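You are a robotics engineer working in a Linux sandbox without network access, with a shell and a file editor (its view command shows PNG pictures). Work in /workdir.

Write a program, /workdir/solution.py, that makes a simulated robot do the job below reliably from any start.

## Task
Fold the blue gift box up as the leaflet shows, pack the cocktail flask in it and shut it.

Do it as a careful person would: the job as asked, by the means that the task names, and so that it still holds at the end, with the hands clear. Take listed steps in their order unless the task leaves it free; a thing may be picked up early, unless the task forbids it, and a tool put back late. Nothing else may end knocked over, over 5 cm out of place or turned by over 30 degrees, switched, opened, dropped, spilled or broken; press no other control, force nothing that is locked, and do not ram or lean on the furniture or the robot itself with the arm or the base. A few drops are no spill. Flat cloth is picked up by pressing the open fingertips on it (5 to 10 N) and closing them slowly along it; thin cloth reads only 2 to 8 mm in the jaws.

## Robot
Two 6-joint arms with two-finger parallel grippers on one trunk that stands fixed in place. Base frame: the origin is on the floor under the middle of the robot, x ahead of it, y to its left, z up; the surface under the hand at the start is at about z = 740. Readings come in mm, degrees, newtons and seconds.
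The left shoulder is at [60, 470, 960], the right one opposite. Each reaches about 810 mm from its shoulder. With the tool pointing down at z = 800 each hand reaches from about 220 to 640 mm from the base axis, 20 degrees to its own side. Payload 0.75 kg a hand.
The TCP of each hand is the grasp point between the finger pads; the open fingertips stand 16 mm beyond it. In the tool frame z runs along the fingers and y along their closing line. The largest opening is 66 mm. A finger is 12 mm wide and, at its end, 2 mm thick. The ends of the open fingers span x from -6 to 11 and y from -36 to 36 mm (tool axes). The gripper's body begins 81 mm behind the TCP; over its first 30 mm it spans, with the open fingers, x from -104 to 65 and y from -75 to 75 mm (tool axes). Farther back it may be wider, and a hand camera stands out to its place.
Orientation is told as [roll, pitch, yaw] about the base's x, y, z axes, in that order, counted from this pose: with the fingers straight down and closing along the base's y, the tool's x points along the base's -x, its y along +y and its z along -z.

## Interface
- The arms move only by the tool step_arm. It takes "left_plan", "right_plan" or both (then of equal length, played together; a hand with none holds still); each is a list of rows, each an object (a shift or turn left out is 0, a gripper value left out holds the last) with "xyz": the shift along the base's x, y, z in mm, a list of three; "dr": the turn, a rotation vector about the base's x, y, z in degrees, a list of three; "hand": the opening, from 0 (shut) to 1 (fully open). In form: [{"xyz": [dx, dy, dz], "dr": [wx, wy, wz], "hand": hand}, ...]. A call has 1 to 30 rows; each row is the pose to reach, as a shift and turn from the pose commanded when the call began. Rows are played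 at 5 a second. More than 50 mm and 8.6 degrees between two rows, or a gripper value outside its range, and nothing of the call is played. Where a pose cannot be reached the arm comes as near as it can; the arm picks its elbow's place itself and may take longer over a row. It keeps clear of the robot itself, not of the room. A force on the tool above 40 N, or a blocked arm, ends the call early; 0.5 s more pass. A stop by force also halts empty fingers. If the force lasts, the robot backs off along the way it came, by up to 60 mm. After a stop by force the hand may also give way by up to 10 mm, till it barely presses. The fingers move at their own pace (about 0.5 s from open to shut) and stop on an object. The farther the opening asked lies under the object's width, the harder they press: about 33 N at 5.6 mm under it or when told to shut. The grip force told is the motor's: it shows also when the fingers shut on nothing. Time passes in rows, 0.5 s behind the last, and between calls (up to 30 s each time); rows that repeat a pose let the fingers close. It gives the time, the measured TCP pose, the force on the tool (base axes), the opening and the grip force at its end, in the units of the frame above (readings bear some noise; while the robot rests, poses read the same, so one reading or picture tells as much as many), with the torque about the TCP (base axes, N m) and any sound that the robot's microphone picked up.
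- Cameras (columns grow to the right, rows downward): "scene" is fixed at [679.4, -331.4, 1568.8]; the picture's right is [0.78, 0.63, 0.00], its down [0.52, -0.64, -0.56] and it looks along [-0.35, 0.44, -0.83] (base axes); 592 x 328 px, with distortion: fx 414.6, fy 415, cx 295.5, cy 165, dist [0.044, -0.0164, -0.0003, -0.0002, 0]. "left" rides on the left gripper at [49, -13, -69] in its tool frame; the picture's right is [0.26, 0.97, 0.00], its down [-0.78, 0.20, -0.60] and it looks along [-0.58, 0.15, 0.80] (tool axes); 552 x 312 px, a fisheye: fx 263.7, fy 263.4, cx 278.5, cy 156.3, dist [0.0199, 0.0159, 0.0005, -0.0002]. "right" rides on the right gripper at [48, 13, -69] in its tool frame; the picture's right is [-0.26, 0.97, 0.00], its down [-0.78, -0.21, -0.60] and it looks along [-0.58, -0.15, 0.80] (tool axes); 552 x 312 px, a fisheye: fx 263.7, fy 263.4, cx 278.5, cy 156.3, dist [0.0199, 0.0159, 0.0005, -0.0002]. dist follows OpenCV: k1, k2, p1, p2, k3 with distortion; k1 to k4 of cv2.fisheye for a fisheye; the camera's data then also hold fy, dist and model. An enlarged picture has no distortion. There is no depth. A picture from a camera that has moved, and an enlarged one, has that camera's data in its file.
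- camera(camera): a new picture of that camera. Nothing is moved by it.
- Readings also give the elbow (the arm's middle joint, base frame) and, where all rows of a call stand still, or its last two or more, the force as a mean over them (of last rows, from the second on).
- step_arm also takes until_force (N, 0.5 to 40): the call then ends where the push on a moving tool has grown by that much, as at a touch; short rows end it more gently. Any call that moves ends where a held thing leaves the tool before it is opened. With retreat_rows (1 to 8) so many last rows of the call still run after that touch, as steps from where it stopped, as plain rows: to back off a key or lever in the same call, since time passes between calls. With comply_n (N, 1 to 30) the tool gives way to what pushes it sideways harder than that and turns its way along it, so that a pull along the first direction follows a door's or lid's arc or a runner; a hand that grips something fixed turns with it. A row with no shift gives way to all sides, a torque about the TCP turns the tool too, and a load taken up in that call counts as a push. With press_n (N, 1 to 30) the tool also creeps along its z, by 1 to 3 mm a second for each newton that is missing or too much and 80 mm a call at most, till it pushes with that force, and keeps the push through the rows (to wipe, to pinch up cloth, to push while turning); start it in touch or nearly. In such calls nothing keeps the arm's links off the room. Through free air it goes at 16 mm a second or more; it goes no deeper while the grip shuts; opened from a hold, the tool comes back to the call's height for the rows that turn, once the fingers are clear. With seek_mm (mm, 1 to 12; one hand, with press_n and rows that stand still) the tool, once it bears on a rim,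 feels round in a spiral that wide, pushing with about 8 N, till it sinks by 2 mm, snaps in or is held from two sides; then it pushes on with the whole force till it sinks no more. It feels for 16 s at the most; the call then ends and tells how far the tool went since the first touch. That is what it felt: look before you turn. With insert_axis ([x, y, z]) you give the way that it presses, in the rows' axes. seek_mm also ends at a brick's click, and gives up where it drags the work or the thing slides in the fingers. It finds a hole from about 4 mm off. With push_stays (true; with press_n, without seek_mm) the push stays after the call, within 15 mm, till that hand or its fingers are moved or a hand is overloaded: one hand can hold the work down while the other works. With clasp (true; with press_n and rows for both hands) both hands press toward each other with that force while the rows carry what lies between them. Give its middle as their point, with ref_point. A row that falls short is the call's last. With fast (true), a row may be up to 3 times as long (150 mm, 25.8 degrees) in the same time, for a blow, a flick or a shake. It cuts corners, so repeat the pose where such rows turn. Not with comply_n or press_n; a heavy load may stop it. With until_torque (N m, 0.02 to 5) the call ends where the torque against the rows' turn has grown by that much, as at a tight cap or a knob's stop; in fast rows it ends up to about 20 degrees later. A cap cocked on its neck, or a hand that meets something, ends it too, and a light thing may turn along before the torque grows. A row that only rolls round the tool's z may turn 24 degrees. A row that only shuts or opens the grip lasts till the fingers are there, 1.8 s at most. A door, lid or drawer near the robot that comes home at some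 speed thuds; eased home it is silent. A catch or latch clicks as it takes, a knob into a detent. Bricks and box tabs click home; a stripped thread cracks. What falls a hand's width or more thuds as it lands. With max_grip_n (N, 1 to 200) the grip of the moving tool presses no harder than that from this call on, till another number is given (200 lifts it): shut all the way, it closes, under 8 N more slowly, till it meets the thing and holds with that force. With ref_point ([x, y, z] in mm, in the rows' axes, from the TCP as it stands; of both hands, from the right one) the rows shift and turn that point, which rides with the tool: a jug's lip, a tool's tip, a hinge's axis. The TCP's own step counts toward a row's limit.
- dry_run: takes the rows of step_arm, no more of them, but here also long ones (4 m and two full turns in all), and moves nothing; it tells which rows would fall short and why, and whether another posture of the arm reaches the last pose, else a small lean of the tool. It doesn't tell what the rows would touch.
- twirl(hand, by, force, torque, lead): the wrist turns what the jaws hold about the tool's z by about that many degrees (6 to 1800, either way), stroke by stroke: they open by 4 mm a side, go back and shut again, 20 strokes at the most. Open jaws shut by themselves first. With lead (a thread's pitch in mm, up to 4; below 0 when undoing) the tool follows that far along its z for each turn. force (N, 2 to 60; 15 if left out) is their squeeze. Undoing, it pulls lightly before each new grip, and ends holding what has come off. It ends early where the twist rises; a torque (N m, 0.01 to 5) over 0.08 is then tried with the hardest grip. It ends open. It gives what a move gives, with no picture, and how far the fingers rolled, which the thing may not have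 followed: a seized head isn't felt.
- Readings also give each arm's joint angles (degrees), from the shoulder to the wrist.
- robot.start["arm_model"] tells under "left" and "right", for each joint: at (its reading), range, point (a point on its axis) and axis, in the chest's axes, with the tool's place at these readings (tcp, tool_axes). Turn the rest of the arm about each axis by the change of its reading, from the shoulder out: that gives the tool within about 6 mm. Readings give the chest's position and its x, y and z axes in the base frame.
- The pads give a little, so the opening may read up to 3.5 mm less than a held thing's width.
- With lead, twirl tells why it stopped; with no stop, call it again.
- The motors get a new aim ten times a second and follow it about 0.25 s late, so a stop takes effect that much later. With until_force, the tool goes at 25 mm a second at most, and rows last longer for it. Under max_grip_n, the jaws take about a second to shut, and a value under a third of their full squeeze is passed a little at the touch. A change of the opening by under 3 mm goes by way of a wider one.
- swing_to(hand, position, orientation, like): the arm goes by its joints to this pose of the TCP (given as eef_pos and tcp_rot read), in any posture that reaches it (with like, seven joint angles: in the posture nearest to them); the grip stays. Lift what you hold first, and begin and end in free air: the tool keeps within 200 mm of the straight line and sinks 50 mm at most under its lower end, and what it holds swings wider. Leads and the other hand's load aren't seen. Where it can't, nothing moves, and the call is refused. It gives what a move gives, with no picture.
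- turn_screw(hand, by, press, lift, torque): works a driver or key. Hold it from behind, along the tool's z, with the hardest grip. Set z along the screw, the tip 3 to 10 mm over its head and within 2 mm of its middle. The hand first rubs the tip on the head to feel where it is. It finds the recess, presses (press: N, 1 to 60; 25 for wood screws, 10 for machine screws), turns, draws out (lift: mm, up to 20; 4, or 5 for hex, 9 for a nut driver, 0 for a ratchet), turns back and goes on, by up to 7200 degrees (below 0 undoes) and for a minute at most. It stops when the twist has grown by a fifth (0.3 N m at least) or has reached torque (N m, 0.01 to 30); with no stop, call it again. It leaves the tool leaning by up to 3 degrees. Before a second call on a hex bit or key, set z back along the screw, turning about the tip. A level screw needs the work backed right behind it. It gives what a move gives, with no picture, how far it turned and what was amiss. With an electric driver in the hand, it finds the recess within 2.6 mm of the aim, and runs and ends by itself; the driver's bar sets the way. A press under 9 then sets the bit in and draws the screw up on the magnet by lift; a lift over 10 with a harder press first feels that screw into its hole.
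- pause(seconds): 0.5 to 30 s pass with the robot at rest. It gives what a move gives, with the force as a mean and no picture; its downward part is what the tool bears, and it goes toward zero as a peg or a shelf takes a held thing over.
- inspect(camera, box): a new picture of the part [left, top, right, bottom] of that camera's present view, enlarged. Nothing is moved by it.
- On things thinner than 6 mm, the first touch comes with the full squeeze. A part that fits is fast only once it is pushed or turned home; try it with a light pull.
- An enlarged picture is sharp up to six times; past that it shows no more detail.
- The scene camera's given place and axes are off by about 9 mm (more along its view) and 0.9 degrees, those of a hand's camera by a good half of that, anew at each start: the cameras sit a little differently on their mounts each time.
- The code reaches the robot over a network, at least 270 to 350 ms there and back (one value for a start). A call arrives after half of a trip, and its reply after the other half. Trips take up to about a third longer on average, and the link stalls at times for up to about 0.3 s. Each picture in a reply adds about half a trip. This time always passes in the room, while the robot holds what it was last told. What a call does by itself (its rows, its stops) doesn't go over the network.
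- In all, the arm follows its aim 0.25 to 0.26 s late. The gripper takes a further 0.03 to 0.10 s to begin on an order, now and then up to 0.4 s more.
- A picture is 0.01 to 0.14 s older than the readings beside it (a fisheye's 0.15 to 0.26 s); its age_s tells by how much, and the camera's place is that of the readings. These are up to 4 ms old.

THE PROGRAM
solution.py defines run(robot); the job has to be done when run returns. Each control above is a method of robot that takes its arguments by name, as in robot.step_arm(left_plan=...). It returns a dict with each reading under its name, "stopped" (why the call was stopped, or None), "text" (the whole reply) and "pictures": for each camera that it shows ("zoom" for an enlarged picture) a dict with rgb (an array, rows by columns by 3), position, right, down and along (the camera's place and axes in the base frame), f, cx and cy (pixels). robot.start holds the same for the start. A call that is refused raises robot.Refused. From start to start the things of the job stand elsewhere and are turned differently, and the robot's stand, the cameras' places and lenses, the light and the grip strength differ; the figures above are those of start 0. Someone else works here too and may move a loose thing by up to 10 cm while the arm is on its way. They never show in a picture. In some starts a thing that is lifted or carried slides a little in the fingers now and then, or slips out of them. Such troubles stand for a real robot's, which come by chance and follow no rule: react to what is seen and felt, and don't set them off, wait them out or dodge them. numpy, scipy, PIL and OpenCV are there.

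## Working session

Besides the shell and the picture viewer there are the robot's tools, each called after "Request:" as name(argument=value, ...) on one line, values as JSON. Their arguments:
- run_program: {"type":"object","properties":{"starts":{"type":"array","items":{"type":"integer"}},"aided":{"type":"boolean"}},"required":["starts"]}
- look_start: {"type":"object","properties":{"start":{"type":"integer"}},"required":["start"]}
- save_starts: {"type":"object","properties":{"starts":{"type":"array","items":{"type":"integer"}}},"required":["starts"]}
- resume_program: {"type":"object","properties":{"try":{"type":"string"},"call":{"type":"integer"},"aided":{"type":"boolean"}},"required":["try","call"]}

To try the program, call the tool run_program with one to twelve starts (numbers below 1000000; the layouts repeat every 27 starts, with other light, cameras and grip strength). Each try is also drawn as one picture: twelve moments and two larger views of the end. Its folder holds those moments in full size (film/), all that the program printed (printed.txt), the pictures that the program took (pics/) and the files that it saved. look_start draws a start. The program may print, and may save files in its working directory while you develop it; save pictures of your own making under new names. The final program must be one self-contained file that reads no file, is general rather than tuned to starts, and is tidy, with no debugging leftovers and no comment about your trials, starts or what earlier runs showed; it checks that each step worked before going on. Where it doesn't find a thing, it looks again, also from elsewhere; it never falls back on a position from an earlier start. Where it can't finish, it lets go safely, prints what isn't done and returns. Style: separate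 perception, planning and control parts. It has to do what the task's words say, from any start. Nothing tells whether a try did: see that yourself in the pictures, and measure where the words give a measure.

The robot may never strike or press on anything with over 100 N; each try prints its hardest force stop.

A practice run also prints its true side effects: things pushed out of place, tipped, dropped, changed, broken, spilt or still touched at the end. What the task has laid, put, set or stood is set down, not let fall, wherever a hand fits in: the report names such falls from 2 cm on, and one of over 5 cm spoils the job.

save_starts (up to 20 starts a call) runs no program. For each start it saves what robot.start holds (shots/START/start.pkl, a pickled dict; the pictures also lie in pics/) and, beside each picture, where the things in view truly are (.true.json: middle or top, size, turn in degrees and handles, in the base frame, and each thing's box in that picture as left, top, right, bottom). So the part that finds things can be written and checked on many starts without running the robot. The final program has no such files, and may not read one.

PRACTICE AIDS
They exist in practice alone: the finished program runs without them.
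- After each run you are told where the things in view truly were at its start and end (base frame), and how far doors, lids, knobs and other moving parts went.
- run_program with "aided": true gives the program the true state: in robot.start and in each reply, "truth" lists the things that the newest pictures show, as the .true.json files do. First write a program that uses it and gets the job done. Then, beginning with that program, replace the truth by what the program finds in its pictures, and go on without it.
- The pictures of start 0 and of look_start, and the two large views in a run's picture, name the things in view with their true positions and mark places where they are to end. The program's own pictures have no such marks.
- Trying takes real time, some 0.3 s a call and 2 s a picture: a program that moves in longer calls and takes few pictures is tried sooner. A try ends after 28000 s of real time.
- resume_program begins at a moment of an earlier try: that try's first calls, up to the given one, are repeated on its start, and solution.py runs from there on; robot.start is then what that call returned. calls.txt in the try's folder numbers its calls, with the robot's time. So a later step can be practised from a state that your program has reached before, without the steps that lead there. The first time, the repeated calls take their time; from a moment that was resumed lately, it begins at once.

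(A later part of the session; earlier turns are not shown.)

```bash
cd /workdir && cat src/d2_plans.py
```

```text
# ----------------------------------------------------------------------------
# Planning: the moves of the job. A plan is a list of steps: (name, waypoints or a finger gap)
# ----------------------------------------------------------------------------
def stance(frame, lean_x, lean_y, azimuth):
    """Tool axes for a hand leaning towards the frame's X and Y, its camera side towards the azimuth."""
    z = -vec(np.tan(np.radians(lean_x)), np.tan(np.radians(lean_y)), 1)
    return frame.axes @ tool_axes(z, x=vec(cosd(azimuth), sind(azimuth), 0))


def plan_room(hand, plan, things, enough=10.0, bend=1):
    return clearance(hand, [way for _, ways in plan if isinstance(ways, list) for way in ways], things, bend, enough)


def view_way(hand, target, azimuth, elevation, distance, roll=0.0):
    """The pose from which the hand's camera looks at the target, over the fingers."""
    sight = -vec(cosd(elevation) * cosd(azimuth), cosd(elevation) * sind(azimuth), sind(elevation))
    camera, aim = vec(48.5, -13 * SIDE[hand], -69 - TIP), vec(-0.45, 0.12 * SIDE[hand], 0.88)
    axes = tool_axes(sight, x=-UP) @ rot_z(np.radians(roll)) @ tool_axes(aim, x=vec(1, 0, 0)).T
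    return Way(target - distance * sight - axes @ camera, axes, MAX_GAP)


def press_plan(box, hand, x, y, pose, gap, force):
    """Set the fingertips on the card and press."""
    axes = stance(box.frame, *pose)
    point = box.frame(x, y, CARD + 4.5 * np.hypot(*axes[:2, 2]))
    return [("start", [Way(point + 10 * UP - 60 * axes[:, 2], axes, gap)]), ("near", [Way(point + 11 * UP, axes)]),
            ("touch", [Way(point, axes, rows=2), Way(point, axes, push=-force * UP, rest=True, rows=2)])]


class Pinch:
    """The ways of a hand that lifts a flat ear: one finger presses before its crease, the other takes its edge up."""

    SPARE = 4.0

    def __init__(self, box, hand, wall):
        panel, self.roll = PANELS["%s %s ear" % (hand, wall)], -SIDE[hand]
        self.hinge, self.out = box.frame(*panel.hinge[:2], 0), box.frame.dir(panel.outward)
        self.inner, self.tilt = panel.length + self.SPARE - MAX_GAP, 42.0 if wall == "back" else 45.0

    def way(self, lean, along, z, span=MAX_GAP, force=0.0, **more):
        axes = tool_axes(-self.out * sind(lean) - UP * cosd(lean), y=self.out * self.roll)
        inner = self.hinge + along * self.out + z * UP
        return Way(inner + axes[:, 1] * self.roll * span / 2, axes, push=-force * UP, at=inner, **more)

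    def along(self, arm):
        """Where the inner finger is, outward from the crease."""
        tip, axes = arm.pose
        return (tip - axes[:, 1] * self.roll * arm.gap / 2 - self.hinge) @ self.out

    def steps(self):
        way, inner = self.way, self.inner
        return [("start", [way(3, inner, 66, gap=MAX_GAP)]), ("near", [way(3, inner, 22)]), ("near", [way(3, inner, 7)]),
                ("tilt", [way(-self.tilt, inner, 3, 45, gap=45)])]


def pinch_plan(box, hand, wall):
    return Pinch(box, hand, wall).steps()


EAR_GRIP = 18.0
WALL_TURNS = (0, 20, 40, 60, 80, 90, 100, 110, 120, 130, 140, 170)
EAR_TURNS = {"back": (55, 39, 29, 17, 4, -10, -28, -45, -58, -66, -72, -74),
             "front": (50, 40, 30, 22, 10, 0, -12, -25, -26, -28, -32, -36)}


def ear_grip(box, hand, wall, angle, back=0.0, below=0.0, **more):
    """The pose of a hand on its ear of a wall that is folded by this angle."""
    ear, sx, sy = "%s %s ear" % (hand, wall), 1 if wall == "back" else -1, SIDE[hand]
    axes, origin = box.changed({wall + " wall": angle, ear: np.interp(angle, WALL_TURNS, EAR_TURNS[wall])}).placement(ear)
    z = -vec(sx * sind(30), sy * cosd(30), 0)
    tip = vec(sx * 84.5, sy * (85 + EAR_GRIP), CARD / 2 - below) - back * z
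    return Way(axes @ tip + origin, axes @ tool_axes(z, y=-sx * sy * UP), **more)


def wall_plan(box, hand, wall):
    """Raise a wall by its ear and take it far beyond the right angle, since the crease springs back."""
    def way(angle, **more):
        return ear_grip(box, hand, wall, angle, **more)

    def sweep(first, last, force):
        return [way(a, push=-force * UP) for a in np.linspace(first, last, abs(last - first) // 6 + 2)[1:]]

    now = int(np.clip(box.angles[wall + " wall"], 0, 66))
    return [("start", [way(now, back=36, below=5, gap=50 if wall == "back" else 45)]),
            ("near", [way(now, back=30, below=5)]), ("near", [way(now, back=24, below=4)]), ("in", [way(now, back=9, below=3)]),
            ("gripped", [way(now, back=4, gap=16, rows=2), way(now, gap=0, rows=4)]),
            ("raised", sweep(now, 72, 0)), ("over", sweep(72, 120, 3) + sweep(120, 142, 4)), ("back", sweep(138, 110, 3)),
            ("off", [way(110, gap=30, rows=2), way(110, back=60)])]


def wall_room_plan(box, hand, wall):
    return [(name, ways[::-3][::-1]) for name, ways in wall_plan(box, hand, wall) if name not in ("near", "back")]


def ear_plan(box, hand, wall, pose, peak=134.0):
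    """Push an ear in with the fingertips, low and far from its crease, well past the right angle."""
    s, inward, frame = SIDE[hand], 1 if wall == "front" else -1, box.frame
    slant, axes = 16 * cosd(box.angles[wall + " wall"]), stance(frame, pose[0], s * pose[1], s * pose[2])

    def way(x, y, z=17.0, **more):
        return Way(frame(inward * (x - slant - 51.5), s * (85 + y), z), axes, 0, **more)

    def on_ear(angle, **more):
        c, n = cosd(angle), sind(angle)
        push = (1.2 + angle / 120) * frame.dir(inward * c, -s * n, -0.6 * (angle > 60))
        return way(34 * n - 5 * c, 34 * c + 5 * n, push=push, **more)

    behind = min(box.angles["%s %s ear" % (hand, wall)], 0)
    start, end = way(-22 + 44 * sind(behind), 35 * cosd(behind)), way(30, 28)
    return [("start", [Way(start.tip - 45 * axes[:, 2], axes, 0)]), ("near", [start]),
            ("half", [way(-6 + 34 * sind(behind), 34 * cosd(behind)), way(-6, 36), way(8, 37)] + [on_ear(a) for a in (40, 55, 70)]),
            ("in", [on_ear(a) for a in np.linspace(80, peak, 7)]),
            ("held", [on_ear(peak, rest=True, rows=20)]),
            ("off", [on_ear(a) for a in (peak - 20, 100)] + [end, Way(end.tip - 45 * axes[:, 2], axes, 0)])]


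def front_grip(frame, hand, angle, lean, azimuth, back=0.0, **more):
    """The pose of a hand that holds the front wall, which stands at this angle, on its own side."""
    axes = frame.axes @ turn((0, angle - 90, 0)) @ stance(Frame(0, 0, 0), 0, SIDE[hand] * lean, azimuth)
    tip = Box(frame, {"front wall": angle}).place("front wall", (-79.5, SIDE[hand] * 45, CARD / 2))
    return Way(tip - back * axes[:, 2], axes, **more)


def front_grip_plan(box, hand, lean, azimuth):
    def way(**more):
        return front_grip(box.frame, hand, box.angles["front wall"], lean, azimuth, **more)

    return [("start", [way(back=55, gap=34)]), ("near", [way()]), ("gripped", 0)]


def front_hold_plan(box, hand, lean, azimuth):
    """All that a hand does while it holds the front wall."""
    return [("held", [front_grip(box.frame, hand, angle, lean + more, azimuth, gap=0) for angle, more in ((76, 0), (76, 10), (93, 0))])]


def panel_grip(box, name, x, y, slant, flip, back=0.0, **more):
    """A grip across a panel at (x, y) of the flat blank, the hand coming from the lid's end and from that side."""
    axes, origin = box.placement(name)
    z = -vec(cosd(slant), np.sign(y) * sind(slant), 0)
    return Way(axes @ (vec(x, y, CARD / 2) - back * z) + origin, axes @ tool_axes(z, y=flip * UP), **more)


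def draw_plan(box, hand, slant, flip):
    def way(angle, **more):
        return panel_grip(box.changed({"back wall": angle}), "lid", 170, SIDE[hand] * 80, slant, flip, **more)

    now = box.angles["back wall"]
    return [("start", [way(now, back=70, gap=40)]), ("near", [way(now)]), ("gripped", 0),
            ("drawn", [way(86, rows=3), way(93, push=-3 * UP, rows=2), way(92, push=-10 * UP, rows=3)])]


def side_grip_plan(box, hand, lean, azimuth):
    tip, axes = box.frame(-12, SIDE[hand] * 85, 29), stance(box.frame, lean, 0, azimuth)
    return [("start", [Way(tip - 65 * axes[:, 2], axes, 30)]), ("near", [Way(tip, axes, 30)]), ("gripped", 0)]


FLASK_GRIP = -10.0


def pick_plan(flask, lean, side, twist, flip):
    """Take the flask across its width."""
    axes = stance(Frame(0, 0, flask.heading + twist), lean, side, flip)
    tip = flask(FLASK_GRIP, 0, 8 + 0.4 * abs(side))

    def way(back, lift, gap=None):
        return Way(tip - back * axes[:, 2] + lift * UP, axes, gap)

    return [("start", [way(35, 40, MAX_GAP)]), ("near", [way(28, 0)]), ("down", [way(0, 0)]), ("gripped", 0), ("up", [way(0, 80)])]


def put_plan(flask, lean, side, twist, flip):
    axes = stance(flask, lean, side, flip)

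    def way(lift, **more):
        return Way(flask(FLASK_GRIP, 0, 8 + 0.4 * abs(side) + lift), axes, **more)

    return [("start", [way(70)]), ("down", [way(12), way(-2, rows=3)]), ("free", MAX_GAP), ("up", [way(70)])]


def nudge_plan(flask, hand, end, lean, flip):
    """Hook the shut fingers behind one end of the flask and draw it towards the shoulder."""
    home = unit((shoulder_of(hand) - flask.origin) * (1, 1, 0))
    far = -np.sign(home @ flask.axes[:, 1])
    facing = Frame(0, 0, np.degrees(np.arctan2(home[1], home[0])))
    hook = flask(54, far * 9, 7) if end > 0 else flask(-52, far * FLASK_SIZE[1] / 2, 7)
    pull = unit(home - far * flask.axes[:, 1])

    def way(along, lift):
        return Way(hook + along * pull + lift * UP, stance(facing, lean - 0.2 * (along + 24), 0, flip), 0)

    return [("start", [way(-20, 70)]), ("near", [way(-24, 25)]), ("down", [way(-24, 3)]),
            ("drawn", [way(0, 1), way(30, 0), way(60, 0)]), ("up", [way(45, 8), way(45, 70)])]


def pack_plan(box, lean, flip):
    """Lay the flask in the box, the hand tilted away from the lid."""
    heading = -90 * np.sign(lean)
    level = stance(Frame(0, 0, heading), lean, 0, flip)

    def way(x, z, tilt, **more):
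        return Way(box.frame(x, FLASK_GRIP * sind(heading), z), box.frame.axes @ turn((0, -tilt, 0)) @ level, **more)

    return [("start", [way(-25, 95, 18)]), ("near", [way(-10, 72, 18)]), ("in", [way(-2, 50, 16), way(2, 34, 13)]),
            ("down", [way(4, 17, 10, rows=3)]), ("free", 59),
            ("out", [way(3, 34, 12), way(0, 52, 16), way(-10, 72, 18), way(-35, 110, 18)])]


class Wing:
    """The ways of a hand that pushes a wing of the lid round with its front finger, then squeezes it against the lid."""

    WIDE, NARROW, SWEEP = 42.0, 26.0, (14, 36, 58, 78, 96, 112)

    def __init__(self, box, hand, lean, azimuth):
        self.frame, self.side = box.frame, SIDE[hand]
        self.now, self.hinge = (box.frame.local(b.place("lid", (152, self.side * 77.3, CARD / 2)))
                                for b in (box, box.changed({"back wall": 91, "lid": 2})))
        self.axes = stance(box.frame, 0, self.side * lean, azimuth)
        self.corner = 5.5 * box.frame.dir(0, -self.side * cosd(lean), sind(lean))

    def way(self, x, y, span=WIDE, back=0.0, **more):
        """The front fingertip's inner corner is x before the crease and y outward of it."""
        point = self.frame(self.hinge + vec(span / 2 - x, self.side * y, 0))
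        return Way(point - self.corner - back * self.axes[:, 2], self.axes, **more)

    def normal(self, angle):
        return self.frame.dir(-cosd(angle), -self.side * sind(angle), 0)

    def on(self, angle, force):
        c, n = cosd(angle), sind(angle)
        return self.way(26 * n - np.interp(angle, (0, 90), (12, 1.5)) * c, 26 * c + 1.5 * n, push=force * self.normal(angle))

    def plan(self):
        behind = self.hinge[0] - self.now[0] - 28
        return [("start", [self.way(behind, 22, back=45, gap=self.WIDE)]), ("near", [self.way(behind, 22)]),
                ("round", [self.on(a, 3) for a in self.SWEEP]), ("narrow", self.NARROW),
                ("in", [self.way(15, -22, self.NARROW, push=3 * self.normal(90), rows=3)]), ("squeezed", 0),
                ("held", [self.way(15, -22, self.NARROW, rest=True, rows=10)]), ("free", self.NARROW + 2),
                ("out", [self.way(16, -2, self.NARROW + 2, rows=8), self.way(16, 6, self.NARROW + 2, rows=2)]),
                ("off", [self.way(16, 22, self.NARROW + 2), self.way(16, 22, self.NARROW + 2, back=40)])]


def tuck_plan(box, hand, slant, flip, peak=108.0):
    """Fold the tuck flap, then bend the lid's crease by it; pushing down keeps the box from sliding."""
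    def way(state, **more):
        return panel_grip(state, "tuck flap", 216, SIDE[hand] * 12, slant, flip, **more)

    def bent(lid, tuck, force, **more):
        return way(box.changed({"back wall": 91, "lid": lid, "tuck flap": tuck}), push=-force * UP, **more)

    def folded(tuck, **more):
        return bent(-1 - tuck / 15, tuck, 9, **more)

    now = vec(box.angles["lid"], box.angles["tuck flap"])
    return [("start", [way(box, back=80 - now.sum() / 3, gap=44)]), ("near", [way(box)]), ("gripped", 0),
            ("half", [way(box, push=-5 * UP, rows=2)] + [bent(*angles, 9) for angles in np.linspace(now, (-5, 60), 5)]),
            ("folded", [folded(a) for a in np.linspace(72, peak, 4)] + [folded(peak, rows=70)]),
            ("back", [folded(90), folded(72), bent(2, 58, 10)]),
            ("bent", [bent(12, 51, 10), bent(21, 44, 9), bent(29, 38, 7), bent(29, 38, 7, rows=2)]),
            ("eased", [bent(18, 48, 3), bent(5, 58, 1)]), ("free", 26), ("off", [bent(7, 58, 0, back=48)])]


def backstop_plan(box, hand, lean_x, lean_y, azimuth):
    """Set the shut fingers behind the end of the back wall, so that the box cannot slide away."""
    axes = stance(box.frame, lean_x, SIDE[hand] * lean_y, azimuth)

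    def way(off, back=0.0, **more):
        return Way(box.frame(63 - 0.3 * lean_x + off, SIDE[hand] * 70, 30) - back * axes[:, 2], axes, 0, **more)

    return [("start", [way(16, 60)]), ("near", [way(14)]), ("behind", [way(0, rows=3)])]


class Closing:
    """The ways of the left hand as its front finger bends the tuck flap and steers it behind the front wall."""

    SPAN, REACH, LEAN = 46.0, 31.0, -19.0
    TUCK, BEFORE_RIM, INSIDE = 110.0, 52.0, 71.0

    def __init__(self, box, across, slant):
        self.box, self.across, self.slant = box, across, slant
        self.now = vec(box.angles["lid"] + box.angles["back wall"] - 90, box.angles["tuck flap"])

    def state(self, lid, tuck):
        return self.box.changed({"back wall": 91, "lid": lid - 1, "tuck flap": tuck})

    def way(self, point, lean, finger, back=0.0, **more):
        """The rear (1) or the front (-1) fingertip is at the point."""
        frame = self.box.frame
        axes = frame.axes @ turn((0, lean, 0)) @ tool_axes(-vec(0, sind(self.slant), cosd(self.slant)), y=vec(1, 0, 0))
        edge_of_tip = 5.5 * sind(self.slant) * frame.dir(sind(lean), 0, cosd(lean))
        return Way(point - finger * axes[:, 1] * self.SPAN / 2 + edge_of_tip - back * axes[:, 2], axes, **more)

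    def on_tuck(self, lid, tuck, shift=0.0, **more):
        state = self.state(lid, tuck)
        push = state.placement("tuck flap")[0][:, 2] * np.clip((tuck - 55) / 35, 0, 1.5)
        return self.way(state.place("tuck flap", (202 + self.REACH, self.across, -0.5)) + shift, self.LEAN, -1, push=push, **more)

    def bending(self):
        """Lid and flap turn together at such rates that the finger does not slide on the card."""
        change = vec(self.BEFORE_RIM, self.TUCK) - self.now
        return [("start", [self.on_tuck(*self.now, 25 * UP, back=25, gap=self.SPAN)]), ("near", [self.on_tuck(*self.now, 7 * UP)]),
                ("bent", [self.on_tuck(*(self.now + change * (f, f * f))) for f in np.linspace(0, 1, 9)])]

    def steering(self, tip, *states):
        """From this place of the hand on, the flap is taken through these angles of lid and flap."""
        shift = tip - self.on_tuck(*self.now).tip
        return [self.on_tuck(*state, shift, rows=2) for state in states]

    def entering(self, tip):
        return self.steering(tip, (58, self.TUCK), (65, self.TUCK - 2), (self.INSIDE, self.TUCK - 5))

    def pressing(self):
        """The front finger leaves the tuck flap and the rear finger presses the lid shut."""
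        def pressed(lid, lean, force, **more):
            return self.way(self.state(lid, 0).place("lid", (164, self.across, -0.5)), lean, 1, push=-force * UP, **more)

        return [("loose", [pressed(74, -16, 3), pressed(78, -2, 5)]), ("shut", [pressed(84, 8, 6), pressed(90, 10, 9, rows=3)]),
                ("held", [pressed(90, 10, 9, rest=True, rows=28)]),
                ("off", [pressed(87, 10, 0, rows=3), pressed(87, 10, 0, back=70)])]

    def plan(self):
        return self.bending() + [("in", [self.on_tuck(self.INSIDE, self.TUCK - 5)])] + self.pressing()


class SideFlap:
    """The ways of a hand that works on a side flap."""

    def __init__(self, box, hand, x, lean_x, azimuth):
        self.box, self.hand, self.x, self.lean_x, self.azimuth = box, hand, x, lean_x, azimuth

    def on(self, rise, bend, curl, reach):
        """A point on the inner wall's outer face, for given angles of the flap's three creases."""
        names = [self.hand + " " + part for part in ("outer wall", "wall top", "inner wall")]
        box = self.box.changed(dict(zip(names, (rise, bend, curl))))
        return box.place(names[2], (self.x, SIDE[self.hand] * (146.1 + reach), -0.5))

    def at(self, y, z):
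        return self.box.frame(self.x, SIDE[self.hand] * y, z)

    def way(self, point, lean, span, finger, push=(0, 0), **more):
        """The outer (1) or the inner (-1) fingertip is at the point."""
        s, frame = SIDE[self.hand], self.box.frame
        axes = frame.axes @ turn((-s * lean, 0, 0)) @ stance(Frame(0, 0, 0), self.lean_x * (1 - lean / 80), 0, self.azimuth)
        across = axes[:, 1] * np.sign(axes[:, 1] @ frame.dir(0, s, 0))
        return Way(point - finger * across * span / 2, axes, span, frame.dir(0, s * push[0], push[1]), **more)

    def raising(self):
        way, on, at = self.way, self.on, self.at
        return [("start", [way(at(235, 60), 52, 66, 1)]),
                ("near", [way(at(212, 12), 52, 66, 1)]),
                ("under", [way(at(168, 10), 52, 66, 1)]),
                ("lift", [way(on(a, 2, 2, 22), 52, 66, 1, rows=3) for a in (10, 18)]),
                ("half", [way(on(a, 3, 3, 24), 50, 66, 1, (-1, 1)) for a in (28, 38, 50)]),
                ("up", [way(on(a, 5, 4, 26), 46, 66, 1, (-2, 0)) for a in (64, 78, 90)]),
                ("curl", [way(on(91, b, 10, 26), 44, 66, 1, (-5, -1)) for b in (15, 28, 42)]),
                ("curl", [way(on(91, 56, c, 25), 40, 66, 1, (-3, -3)) for c in (14, 30, 45)]),
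                ("wait", [way(on(91, 56, 45, 25), 40, 66, 1, (-2, -3), rest=True, rows=8)]),
                ("loose", [way(on(*a, 26), 46, 66, 1) for a in ((85, 40, 28), (65, 28, 20), (40, 22, 14))]),
                ("away", [way(at(190, 90), 48, 66, 1)])]

    def rolling(self):
        way, on, at = self.way, self.on, self.at
        return [("start", [way(at(185, 90), 40, 26, -1)]),
                ("near", [way(at(160, 50), 38, 26, -1)]),
                ("up again", [way(on(a, b, c, 10), 36, 26, -1, (-2, 0))
                              for a, b, c in ((40, 28, 22), (55, 30, 24), (70, 32, 26), (82, 34, 28), (91, 36, 30))]),
                ("bend", [way(on(91, 52, 34, 11), 26, 26, -1, (-3, -7))]),
                ("bend", [way(on(90, 70, 36, 12), 16, 26, -1, (-2, -9))]),
                ("bend", [way(on(90, 86, 38, 16), 8, 26, -1, (-1, -7))]),
                ("down", [way(at(91, 38), 3, 26, 1, (0, -5), rows=2)]),
                ("down", [way(at(91, 27), 0, 26, 1, (0, -3), rows=2)]),
                ("low", [way(at(92, 16), 0, 26, 1, rows=3)])]
```

```bash
cd /workdir && cat src/d3_tasks.py
```

```text
# ----------------------------------------------------------------------------
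# Planning: which way a hand does its work, and where the box lies for it
# ----------------------------------------------------------------------------
class Task:
    """Work for one hand. maker(box, hand, *option) plans it; it may touch panels with these words in their names."""

    def __init__(self, hand, maker, options, touches=(), enough=8.0, bend=1, state=None):
        self.hand, self.maker, self.options, self.touches = hand, maker, list(options), touches
        self.enough, self.bend, self.state = enough, bend, state

    def plan(self, box, option):
        return self.maker(box, self.hand, *option)

    def room(self, box, around, option, spare=0.0):
        """How much more than enough room this option leaves, up to `spare`."""
        things = np.vstack([box.changed(self.state).raised(self.touches), around])
        return plan_room(self.hand, self.plan(box, option), things, self.enough + spare, self.bend) - self.enough

    def best(self, box, around, spare=0.0):
        return first_best(self.options, lambda option: self.room(box, around, option, spare), spare)


def first_best(options, room, wanted=0.0):
    """The first option that has the wanted room, or else the roomiest; and its room."""
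    best = None, -np.inf
    for option in options:
        best = max(best, (option, room(option)), key=lambda pair: pair[1])
        if best[1] >= wanted - 1e-6:
            break
    return best


def flap_of(side):
    return [side + " " + part for part in ("outer wall", "wall top", "inner wall", "front ear", "back ear")]


def pinch_task(wall):
    return Task("left", pinch_plan, [(wall,)], ["left %s ear" % wall], 4)


def wall_task(wall):
    return Task("left", wall_room_plan, [(wall,)], ["left %s ear" % wall], 3, bend=1 if wall == "back" else -1)


def hold_task(wall):
    poses = product((-15, -25), (-25, -35, -45), (90, 150, 180))
    return Task("right", press_plan, [(-15 if wall == "back" else 0, -35, pose, 0, 16) for pose in poses],
                enough=4, state={wall + " wall": 85})


FRONT_GRIPS = list(product((20, 26, 14, 34), (90, -90)))


def front_grip_task(hand):
    return Task(hand, front_grip_plan, FRONT_GRIPS, ["front wall"], 4)


def front_hold_task(hand):
    return Task(hand, front_hold_plan, FRONT_GRIPS, ["wall", "ear"], 6)


def ear_task(hand, wall):
    poses = {"front": ((10, 39, -153), (10, 40, -11), (5, 45, -11)), "back": ((-20, 48, 180), (-15, 48, 180), (-9, 47, -166))}
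    return Task(hand, ear_plan, [(wall, pose) for pose in poses[wall]], ["%s %s ear" % (hand, wall)], 6)


def side_task(hand, work):
    return Task(hand, lambda *arguments: work(SideFlap(*arguments)),
                ((-15, -20, 180), (-10, -24, 180), (-8, -12, 0), (-5, -18, 0)), flap_of(hand),
                -2 if work is SideFlap.rolling else 5, state={"back wall": 92})


def draw_task(hand):
    return Task(hand, draw_plan, product((40, 50, 30), (1, -1)), ["lid", "tuck"], 5)


def side_grip_task(hand):
    return Task(hand, side_grip_plan, product((-25, -31, -19), (180, 0)), flap_of(hand), 5)


def wing_task(hand):
    return Task(hand, lambda *arguments: Wing(*arguments).plan(), product((50, 58, 44, 66), (90, -90)), ["lid"], 4)


def tuck_task(hand):
    return Task(hand, tuck_plan, product((24, 30, 18, 36), (-1,)), ["tuck", "lid"], 2)


def backstop_task(hand):
    return Task(hand, backstop_plan, product((12, 6, 0), (45, 38, 52), (180, 0)), ["wall", "ear"], 3)


def lid_task():
    return Task("left", lambda box, hand, *option: Closing(box, *option).plan(), product((-40, -30, -20), (20, 26, 14)),
                ["lid", "tuck", "front"], 6)


def flap_angles(side, *angles):
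    return dict(zip(flap_of(side), angles))


BACK_UP = {"back wall": 78}
WALLS_UP = {**BACK_UP, "front wall": 78}
LEFT_UP = {**WALLS_UP, **flap_angles("left", 48, 34, 15, 80, 80)}
BOTH_UP = {**LEFT_UP, **flap_angles("right", 48, 34, 15, 80, 80)}
RIGHT_DONE = {**BOTH_UP, "back wall": 87, "front wall": 87, **flap_angles("right", 90, 85, 95, 90, 90)}
TRAY = {**RIGHT_DONE, **flap_angles("left", 90, 85, 95, 90, 90)}
WINGS_IN = {**TRAY, "left lid wing": 94, "right lid wing": 94}


class Stage:
    """A part of the job that is done with the box in one place: the place liked best, and the tasks with their states."""

    def __init__(self, place, *work):
        self.place, self.work = vec(*place), work

    def room(self, frame, world, floor=NO_ROOM):
        """The least room to spare with the box in this frame; the search ends once it is below `floor`."""
        room = world.room_for(Box(frame, self.work[0][0]))
        for angles, task in self.work:
            if room < floor:
                break
            room = min(room, task.best(Box(frame, angles), world.points)[1])
        return room

    def find_place(self, world, misses=()):
        """A near place that leaves enough room, also when it is missed by each of `misses`."""
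        shifts = np.array(list(product(np.arange(-90, 91, 10), np.arange(-105, 106, 15), np.arange(-30, 31, 5))))
        costs = 0.07 * np.linalg.norm(shifts * (1, 1, 3), axis=1)
        best, most = self.place, NO_ROOM
        for i in np.argsort(costs):
            room = 0.0
            for miss in [(0, 0, 0), *misses]:
                if room - costs[i] > most:
                    room = min(room, self.room(Frame(*(self.place + shifts[i] + miss)), world, most + costs[i]))
            if room - costs[i] > most:
                best, most = self.place + shifts[i], room - costs[i]
        return Frame(*best)


STAGES = {
    "back wall": Stage((322, 95, 4), ({}, wall_task("back")), ({}, pinch_task("back")), ({}, hold_task("back"))),
    "front wall": Stage((435, 92, -15), (BACK_UP, wall_task("front")), (BACK_UP, pinch_task("front")),
                        (BACK_UP, hold_task("front")), (WALLS_UP, front_grip_task("right"))),
    "left flap": Stage((410, 95, -3), (WALLS_UP, front_hold_task("right")), (WALLS_UP, side_task("left", SideFlap.raising)),
                       (WALLS_UP, ear_task("left", "front")), (WALLS_UP, ear_task("left", "back")),
                       (LEFT_UP, front_grip_task("left"))),
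    "right flap": Stage((405, 70, 0), (LEFT_UP, front_hold_task("left")), (LEFT_UP, ear_task("right", "back")),
                        (LEFT_UP, ear_task("right", "front")), (LEFT_UP, side_task("right", SideFlap.raising)),
                        (BOTH_UP, side_task("right", SideFlap.rolling)), (BOTH_UP, draw_task("left"))),
    "left roll": Stage((420, 65, -12), (RIGHT_DONE, side_grip_task("right")), (RIGHT_DONE, side_task("left", SideFlap.rolling))),
    "lid": Stage((435, 55, 3), (TRAY, side_grip_task("left")), (TRAY, side_grip_task("right")), (TRAY, wing_task("right")),
                 (TRAY, wing_task("left")), (WINGS_IN, tuck_task("left")),
                 ({**WINGS_IN, "lid": 13, "tuck flap": 53}, lid_task())),
}


class World:
    """The table's outline, the leaflet, and the flask while it lies on the table."""

    def __init__(self, outline, leaflet, flask=None):
        self.outline, self.leaflet, self.flask = outline, leaflet, flask
        self.fixed = leaflet_points(leaflet)
        self.points = self.fixed if flask is None else np.vstack([self.fixed, flask_points(flask)])

    def with_flask(self, flask):
        return World(self.outline, self.leaflet, flask)

    def support(self, points):
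        """How far the points are inside the table's edge."""
        return min(cv2.pointPolygonTest(self.outline, (float(x), float(y)), True) for x, y, _ in points)

    def room_for(self, box):
        near = self.points[self.points[:, 2] < TABLE_Z + 60]
        gap = cdist(box.footprint()[:, :2], near[:, :2]).min()
        return min(self.support(box.place("base", PANELS["base"].ring)) - 12, gap - 12, 0.0)


def watch_way(hand, target, things, distance=400.0, azimuth=100.0, elevation=38.0):
    """A pose, on the hand's own side and out of the way, from which its camera sees the target."""
    def room(way):
        q = posture(hand, way.tip, way.axes)
        if q is None:
            return NO_ROOM
        shape = Shape(hand, q, MAX_GAP)
        return min(joint_room(q) - 10, shape.distance_to_robot() - 35, shape.distance(things) - 40, 0.0)

    options = product((0, -50, 50), elevation + vec(0, 10, 22), (0, 15, -15, 30, 45), (0, 40, -40))
    return first_best((view_way(hand, target, SIDE[hand] * (azimuth + a), e, distance + d, roll) for d, e, a, roll in options), room)[0]


def survey_ways(hand, target, things, other, count=9):
    """Poses for pictures of the flat blank that together tell the most about the joints' offsets."""
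    rng, options = np.random.default_rng(1), []
    for _ in range(900):
        way = view_way(hand, target + rng.uniform(-40, 40, 3) * (1, 1, 0), rng.uniform(0, 360), rng.uniform(42, 88),
                       rng.uniform(220, 340), rng.uniform(0, 360))
        q = posture(hand, way.tip, way.axes)
        if q is not None and joint_room(q) > 12:
            shape = Shape(hand, q, MAX_GAP)
            if min(shape.height() - 75, shape.distance_to_robot() - 45, shape.distance(things) - 55, shape.distance_to_arm(other) - 55) > 0:
                jac = jacobian(hand, q)
                jac[:3] += np.cross(jac[3:].T, target - way.tip).T
                stand = np.vstack([np.c_[np.eye(3), np.radians(np.cross(np.eye(3)[:2], target - shoulder_of(hand)).T)],
                                   np.c_[np.zeros((3, 3)), np.radians(np.eye(3)[:, :2])]])
                slopes = np.hstack([np.radians(jac), stand, np.vstack([way.axes, np.zeros((3, 3))])])
                slopes *= vec(1, 1, 1, 250, 250, 250)[:, None]
                options.append((way, q, slopes.T @ slopes))
    known, chosen = np.diag(Mounts.HAND_DOUBTS[:-3] ** -2), []
    for _ in range(min(count, len(options))):
        chosen.append(options.pop(int(np.argmax([np.linalg.slogdet(known + option[2])[1] for option in options]))))
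        known = known + chosen[-1][2]
    return [way for way, q, _ in sorted(chosen, key=lambda option: option[1][5])]


def slide_path(box, target, world):
    """Frames from the box's place to the target that keep it on the table and off the other things."""
    start, end = box.frame.params(), target.params()
    end[2] = start[2] + wrap(end[2] - start[2])
    count = int(max(abs(end[2] - start[2]) / 6, np.linalg.norm((end - start)[:2]) / 20)) + 2
    least = min(world.room_for(box), world.room_for(box.changed(frame=target))) - 1

    def path(bow):
        return [Frame(*(start + f * (end - start) + sind(180 * f) ** 0.5 * vec(*bow, 0))) for f in np.linspace(0, 0.99999, count + 2 * any(bow))]

    bows = [(0, 0)] + [(r * cosd(a), r * sind(a)) for r in (20, 40, 60, 90) for a in range(0, 360, 45)]
    return path(first_best(bows, lambda bow: min(world.room_for(box.changed(frame=f)) for f in path(bow)) - least)[0])


def slide_move(box, path, world):
    """The hand, and the option of press_plan, that take the box farthest along the path; and how many frames that is."""
    spots = [(0, 186, MAX_GAP)] + [(77, 80, 42.0)] * int(box.angles["back wall"] < 10)
    best = None, None, 1
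    for (x, y, gap), (hand, side), lean, azimuth in product(spots, product(HANDS, (1, -1)), (0, 15, -15, 30, -30, -42), (90, -90)):
        option, count = (x, side * y, (0, lean, azimuth), gap, 13), 0
        for frame in path:
            there = box.changed(frame=frame)
            if (world.support([frame(x + dx, side * y, 0) for dx in (-50, 50)]) < 10 or
                    plan_room(hand, press_plan(there, hand, *option), np.vstack([there.raised(), world.points])) < 3):
                break
            count += 1
        if count > best[2] * (1.5 if gap < MAX_GAP else 1):
            best = hand, option, count
        if best[2] == len(path):
            break
    return best


def flask_grip(hand, flask, things):
    """The best option of pick_plan, and its room to spare."""
    askew = [(0, 0), (8, 0), (-8, 0), (0, 12), (0, -12), *product((8, -8), (12, -12))]
    options = [(lean, side, twist, flip) for (side, twist), lean, flip
               in product(askew, (20, -20, 30, -30, 10, -10, 0, 40, -40), (0, 180))]
    option, room = first_best(options, lambda o: plan_room(hand, pick_plan(flask, *o), things) - 7)
    return option, room + 3.5


def packing_grip(flask, box, things):
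    """The best (lean, flip) for the right hand to take the flask and lay it in the box, and its room to spare."""
    lid = box.raised(without=["wall", "ear"])

    def room(option):
        pick, pack = plan_room("right", pick_plan(flask, option[0], 0, 0, option[1]), things), pack_plan(box, *option)
        return (pick if pick < 0 else min(pick, plan_room("right", pack, []), plan_room("right", pack[:1], lid))) - 7

    return first_best(product((20, -20, 30, -30, 10, -10), (0, 180)), room)


def ground_of(boxes):
    return np.vstack([box.points()[::2] for box in boxes])[:, :2]


def flask_margin(flask, ground):
    return cdist(flask_points(flask)[::2, :2], ground).min()


def flask_places(near, world):
    """Frames on the table, the nearest first."""
    spots = grid(np.arange(240, 640, 20), np.arange(-400, 200, 20), 0)[:, :2]
    spots = spots[cdist(spots, world.fixed[:, :2]).min(1) > 90]
    for x, y in spots[np.argsort(np.linalg.norm(spots - near[:2], axis=1))]:
        if world.support([(x, y, 0)]) > 45:
            away = np.degrees(np.arctan2(y - shoulder_of("right")[1], x - shoulder_of("right")[0]))
            for heading in (0, 180, -20, 160, 20, 200, -45, 135):
                frame = Frame(x, y, away + heading)
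                if world.support(flask_points(frame)[::4]) > 14:
                    yield frame


PARKING_MISSES = ((8, 8, 6), (8, 8, -6), (0, 0, 0), (-4, -4, 0))


def find_parking(grip, ground, margin, tray, world):
    """A place for the flask, a margin off this ground, where the right hand can take it again beside the tray."""
    things = np.vstack([world.fixed, tray.raised()])
    for frame in flask_places(world.flask.origin, world):
        if (cdist([frame.origin[:2]], ground).min() > margin + 20 and flask_margin(frame, ground) > margin
                and plan_room("right", put_plan(frame, *grip), world.fixed) >= 4
                and np.abs(flask_points(frame) - flask_points(world.flask)).max() > 15
                and all(packing_grip(Frame(*(frame.params() + miss)), tray, things)[1] >= 0 for miss in PARKING_MISSES)):
            return frame
    return None


def find_relay(grip, world):
    """A place where the left hand can put the flask for the right hand to take it."""
    for frame in flask_places(vec(470, -10), world):
        if plan_room("left", put_plan(frame, *grip), world.fixed) >= 4 and flask_grip("right", frame, world.fixed)[1] >= 3:
            return frame
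    return None


def nudge_move(flask, things):
    """The best (hand, end, lean, flip) for drawing the flask nearer, and its room to spare."""
    options = product(HANDS, (1, -1), (20, 30, 38, 44, 49), (0, 180))
    nearest = sorted(options, key=lambda o: np.linalg.norm((flask(40 * o[1], 0, 0) - shoulder_of(o[0]))[:2]))
    return first_best(nearest, lambda o: plan_room(o[0], nudge_plan(flask, *o), things) - 3)
```

```bash
cd /workdir && sed -n 142,345p src/f_job.py
```

```text
        def wall(name):
            return ("raise the %s wall" % name, partial(self.raise_wall, name),
                    [name + " wall"] + ["%s %s ear" % (hand, name) for hand in HANDS])

        def side(hand):
            return ("fold in the %s ears and raise that side" % hand, partial(self.prepare_side, hand),
                    ["%s %s ear" % (hand, name) for name in ("front", "back")] + list(flap_of(hand)[:3]))

        return [("find the things", self.survey, []), ("clear the table", self.clear_table, []),
                wall("back"), wall("front"), side("left"), side("right"),
                ("lock the right wall", self.lock_right, flap_of("right")[:3]),
                ("lock the left wall", self.lock_left, flap_of("left")[:3]),
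                ("pack the flask", self.pack_flask, []),
                ("fold in the wings of the lid", self.fold_wings, [hand + " lid wing" for hand in HANDS]),
                ("shut the lid", self.shut_lid, ["lid", "tuck flap"])]

    def do(self):
        """Work through the stages, each up to three times; gives what is left undone, and why."""
        stages = self.stages()
        for number, (_, stage, creases) in enumerate(stages):
            for attempt in range(3):
                try:
                    if attempt:
                        self.start_over(creases)
                    stage()
                    break
                except (Trouble, self.rig.robot.Refused) as trouble:
                    reason = str(trouble)
                    self.note("TROUBLE %s" % reason)
                    self.release()
            else:
                return "%s (%s)" % ("; ".join(name for name, _, _ in stages[number:]), reason)
        return None

    def release(self):
        """Lay the flask back if a hand has it, let go of the box and draw both hands away."""
        self.held = None
        for hand, arm in self.arms.items():
            with suppress(Trouble, self.rig.robot.Refused):
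                if arm.load is not None:
                    self.put_flask(hand, put_plan(*self.picked), self.picked[0])
                elif self.box and arm.shape.distance(self.box.points()) < 25:
                    arm.restart(arm.command if arm.sure else None)
                    self.move({hand: Way(*arm.pose, push=2 * UP, rest=True, rows=2)})
                    self.rig.grip(hand, min(arm.gap + 22, MAX_GAP))
                    self.back_off(hand, 70)

    def start_over(self, creases):
        """See how the box has come to lie after a stage went wrong."""
        if self.world and self.places:
            for hand in HANDS:
                self.watch(hand)
            self.look(PUSHED, dict.fromkeys(creases, (None, 25)))

    # -- finding everything --------------------------------------------------
    def survey(self):
        """Find the things roughly, then calibrate arms and cameras on the flat blank and find them well."""
        views = [shot.view for shot in self.eyes.first.values()]
        self.box = search_blank(views)
        self.find_world(views)
        for _ in range(3):
            for hand in HANDS:
                self.watch(hand, 520)
            shots = [self.eyes.shot(camera) for camera in CAMERAS]
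            self.box = search_blank([shot.view for shot in shots] + views)
            for hand in HANDS:
                for way in survey_ways(hand, self.box.frame(50, 0, 0), self.world.fixed, self.arms[OTHER[hand]].shape):
                    self.go(hand, way)
                    shots.append(self.eyes.shot(hand))
                self.watch(hand, 520)
            shots.append(self.eyes.zoom(self.box.points(), 70))
            mounts, box, agreeing = self.calibrate(shots, search_blank([shot.view for shot in shots]))
            self.note("calibrated %.2f %s" % (agreeing, mounts.numbers))
            if agreeing > 0.55:
                self.eyes.mounts, self.box = mounts, box
                for hand, arm in self.arms.items():
                    arm.calibrate(mounts.builds[hand])
                return self.find_world([mounts.view(shot) for shot in shots])
        raise Trouble("the flat box was not found")

    calibrate = staticmethod(calibrate)

    def find_world(self, views):
        leaflet, shown = search_leaflet(views[:3] + views[3::3])
        flask, seen = search_flask(views)
        standing = np.vstack([self.box.points(["base"]), flask_points(flask)[:45 * (seen > 0.5)]])
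        self.world = World(table_outline(views, standing), leaflet, flask if seen > 0.5 else None)
        self.note("leaflet %s %.2f flask %s %.2f" % (leaflet.params(), shown, flask.params(), seen))

    def find_flask(self):
        """Look for the flask where it was, then all over the table, also from other sides."""
        for attempt in range(4):
            near = self.world.flask if attempt == 0 else None
            if attempt > 1:
                for hand in HANDS:
                    self.go(hand, watch_way(hand, vec(480, -50, TABLE_Z), np.vstack([self.box.points(), self.around(hand)]),
                                            450, 50 * attempt))
            area = MAP_CELLS[::20, ::20].reshape(-1, 3) + TABLE_Z * UP
            views = self.eyes.views(flask_points(near) if near else area, 110)
            flask, seen = search_flask(views, near and near.origin)
            if seen > 0.6:
                self.world = self.world.with_flask(flask)
                return flask
        raise Trouble("the flask was not found")

    # -- the flask -----------------------------------------------------------
    def clear_table(self):
        """Choose where the box will lie for each part of the job, and take the flask out of the way."""
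        empty = self.world.with_flask(None)
        self.places = {name: stage.find_place(empty, SLIDE_MISSES * ("wall" in name)) for name, stage in STAGES.items()}
        self.note("places %s" % [place.params() for place in self.places.values()])
        boxes = [Box(place, STAGES[name].work[0][0]) for name, place in self.places.items()]
        boxes += [box.changed(frame=frame) for box, stage in ((self.box, "back wall"), (boxes[0].changed(BACK_UP), "front wall"))
                  for frame in slide_path(box, self.places[stage], empty)]
        self.park_flask(boxes)

    def park_flask(self, boxes):
        """See that the flask lies clear of these boxes, where the right hand can take it to pack it."""
        tray, ground, margin = Box(self.places["lid"], TRAY), ground_of(boxes), 42.0
        for attempt in range(10):
            flask, world = self.find_flask(), self.world
            packable = packing_grip(flask, tray, np.vstack([world.fixed, tray.raised()]))[1] >= 0
            if packable and flask_margin(flask, ground) > margin - 9:
                return
            things = np.vstack([world.fixed, self.box.raised()])
            hand, (grip, room) = "right", flask_grip("right", flask, things)
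            if room >= 2 - attempt:
                place = find_parking(grip, ground, margin, tray, world)
                if place is None:
                    margin -= 12
                    continue
            else:
                hand, (grip, room) = "left", flask_grip("left", flask, things)
                place = room >= 2 - attempt and find_relay(grip, world)
            if not place:
                (hand, *option), room = nudge_move(flask, things)
                if room >= -3:
                    self.run(hand, self.reach_for_flask(hand, lambda flask: nudge_plan(flask, hand, *option)))
            elif self.pick_flask(hand, grip):
                self.put_flask(hand, put_plan(place, *grip), place)
            self.watch(hand, 520)
        raise Trouble("the flask could not be brought to a good place")

    def reach_for_flask(self, hand, maker):
        """Go to the start of the plan that maker(flask) gives; that plan after a close look, or none if the flask has moved."""
        before = self.world.flask
        self.go(hand, maker(before)[0][1][0])
        flask = self.find_flask()
        self.note("flask at %s" % flask.params())
        return maker(flask) if np.abs(flask_points(flask) - flask_points(before)).max() < 20 else []

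    def pick_flask(self, hand, grip):
        arm, plan = self.arms[hand], self.reach_for_flask(hand, lambda flask: pick_plan(flask, *grip))
        self.run(hand, plan)
        if plan and self.has_flask(hand):
            tip, axes = plan[2][1][0].tip, plan[2][1][0].axes
            arm.load, self.picked = (flask_points(self.world.flask) - 12 * UP - tip) @ axes, (self.world.flask, *grip)
            self.world = self.world.with_flask(None)
            return True
        self.rig.grip(hand, MAX_GAP)
        return False

    def has_flask(self, hand):
        return abs(self.arms[hand].gap - FLASK_SIZE[1]) < 5

    def put_flask(self, hand, plan, place=None):
        try:
            self.go(hand, plan[0][1][0])
        except Trouble:
            if self.has_flask(hand):
                raise
        kept = self.has_flask(hand)
        self.run(hand, plan[1:] if kept else [("free", MAX_GAP)])
        self.arms[hand].load, self.world = None, self.world.with_flask(place if kept else None)
        return kept

    def pack_flask(self):
        for _ in range(4):
            self.look(STILL)
            self.park_flask([self.box])
            (lean, flip), _ = packing_grip(self.world.flask, self.box, np.vstack([self.world.fixed, self.box.raised()]))
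            if self.pick_flask("right", (lean, 0, 0, flip)):
                self.put_flask("right", pack_plan(self.box, lean, flip))
            self.watch("right")
            self.look()
            if self.flask_is_packed():
                return
        raise Trouble("the flask is not in the box")

    def flask_is_packed(self):
        self.watch("right", 300, 160)
        flask, seen = search_flask(self.eyes.views(self.box.points(["base"]), 60), self.box.frame.origin, CARD)
        corners = self.box.frame.local(flask_points(flask))
        self.note("packed %s %.2f" % (np.abs(corners).max(0), seen))
        self.watch("right")
        return seen > 0.4 and np.all(np.abs(corners[:, :2]) < (56, 86))

    # -- front and back wall -------------------------------------------------
    def raise_wall(self, wall):
        name, ear = wall + " wall", "left %s ear" % wall
        for slant in PINCH_SLANTS:
            if self.box.angles[name] > 66:
                return
            self.place_box(name)
```

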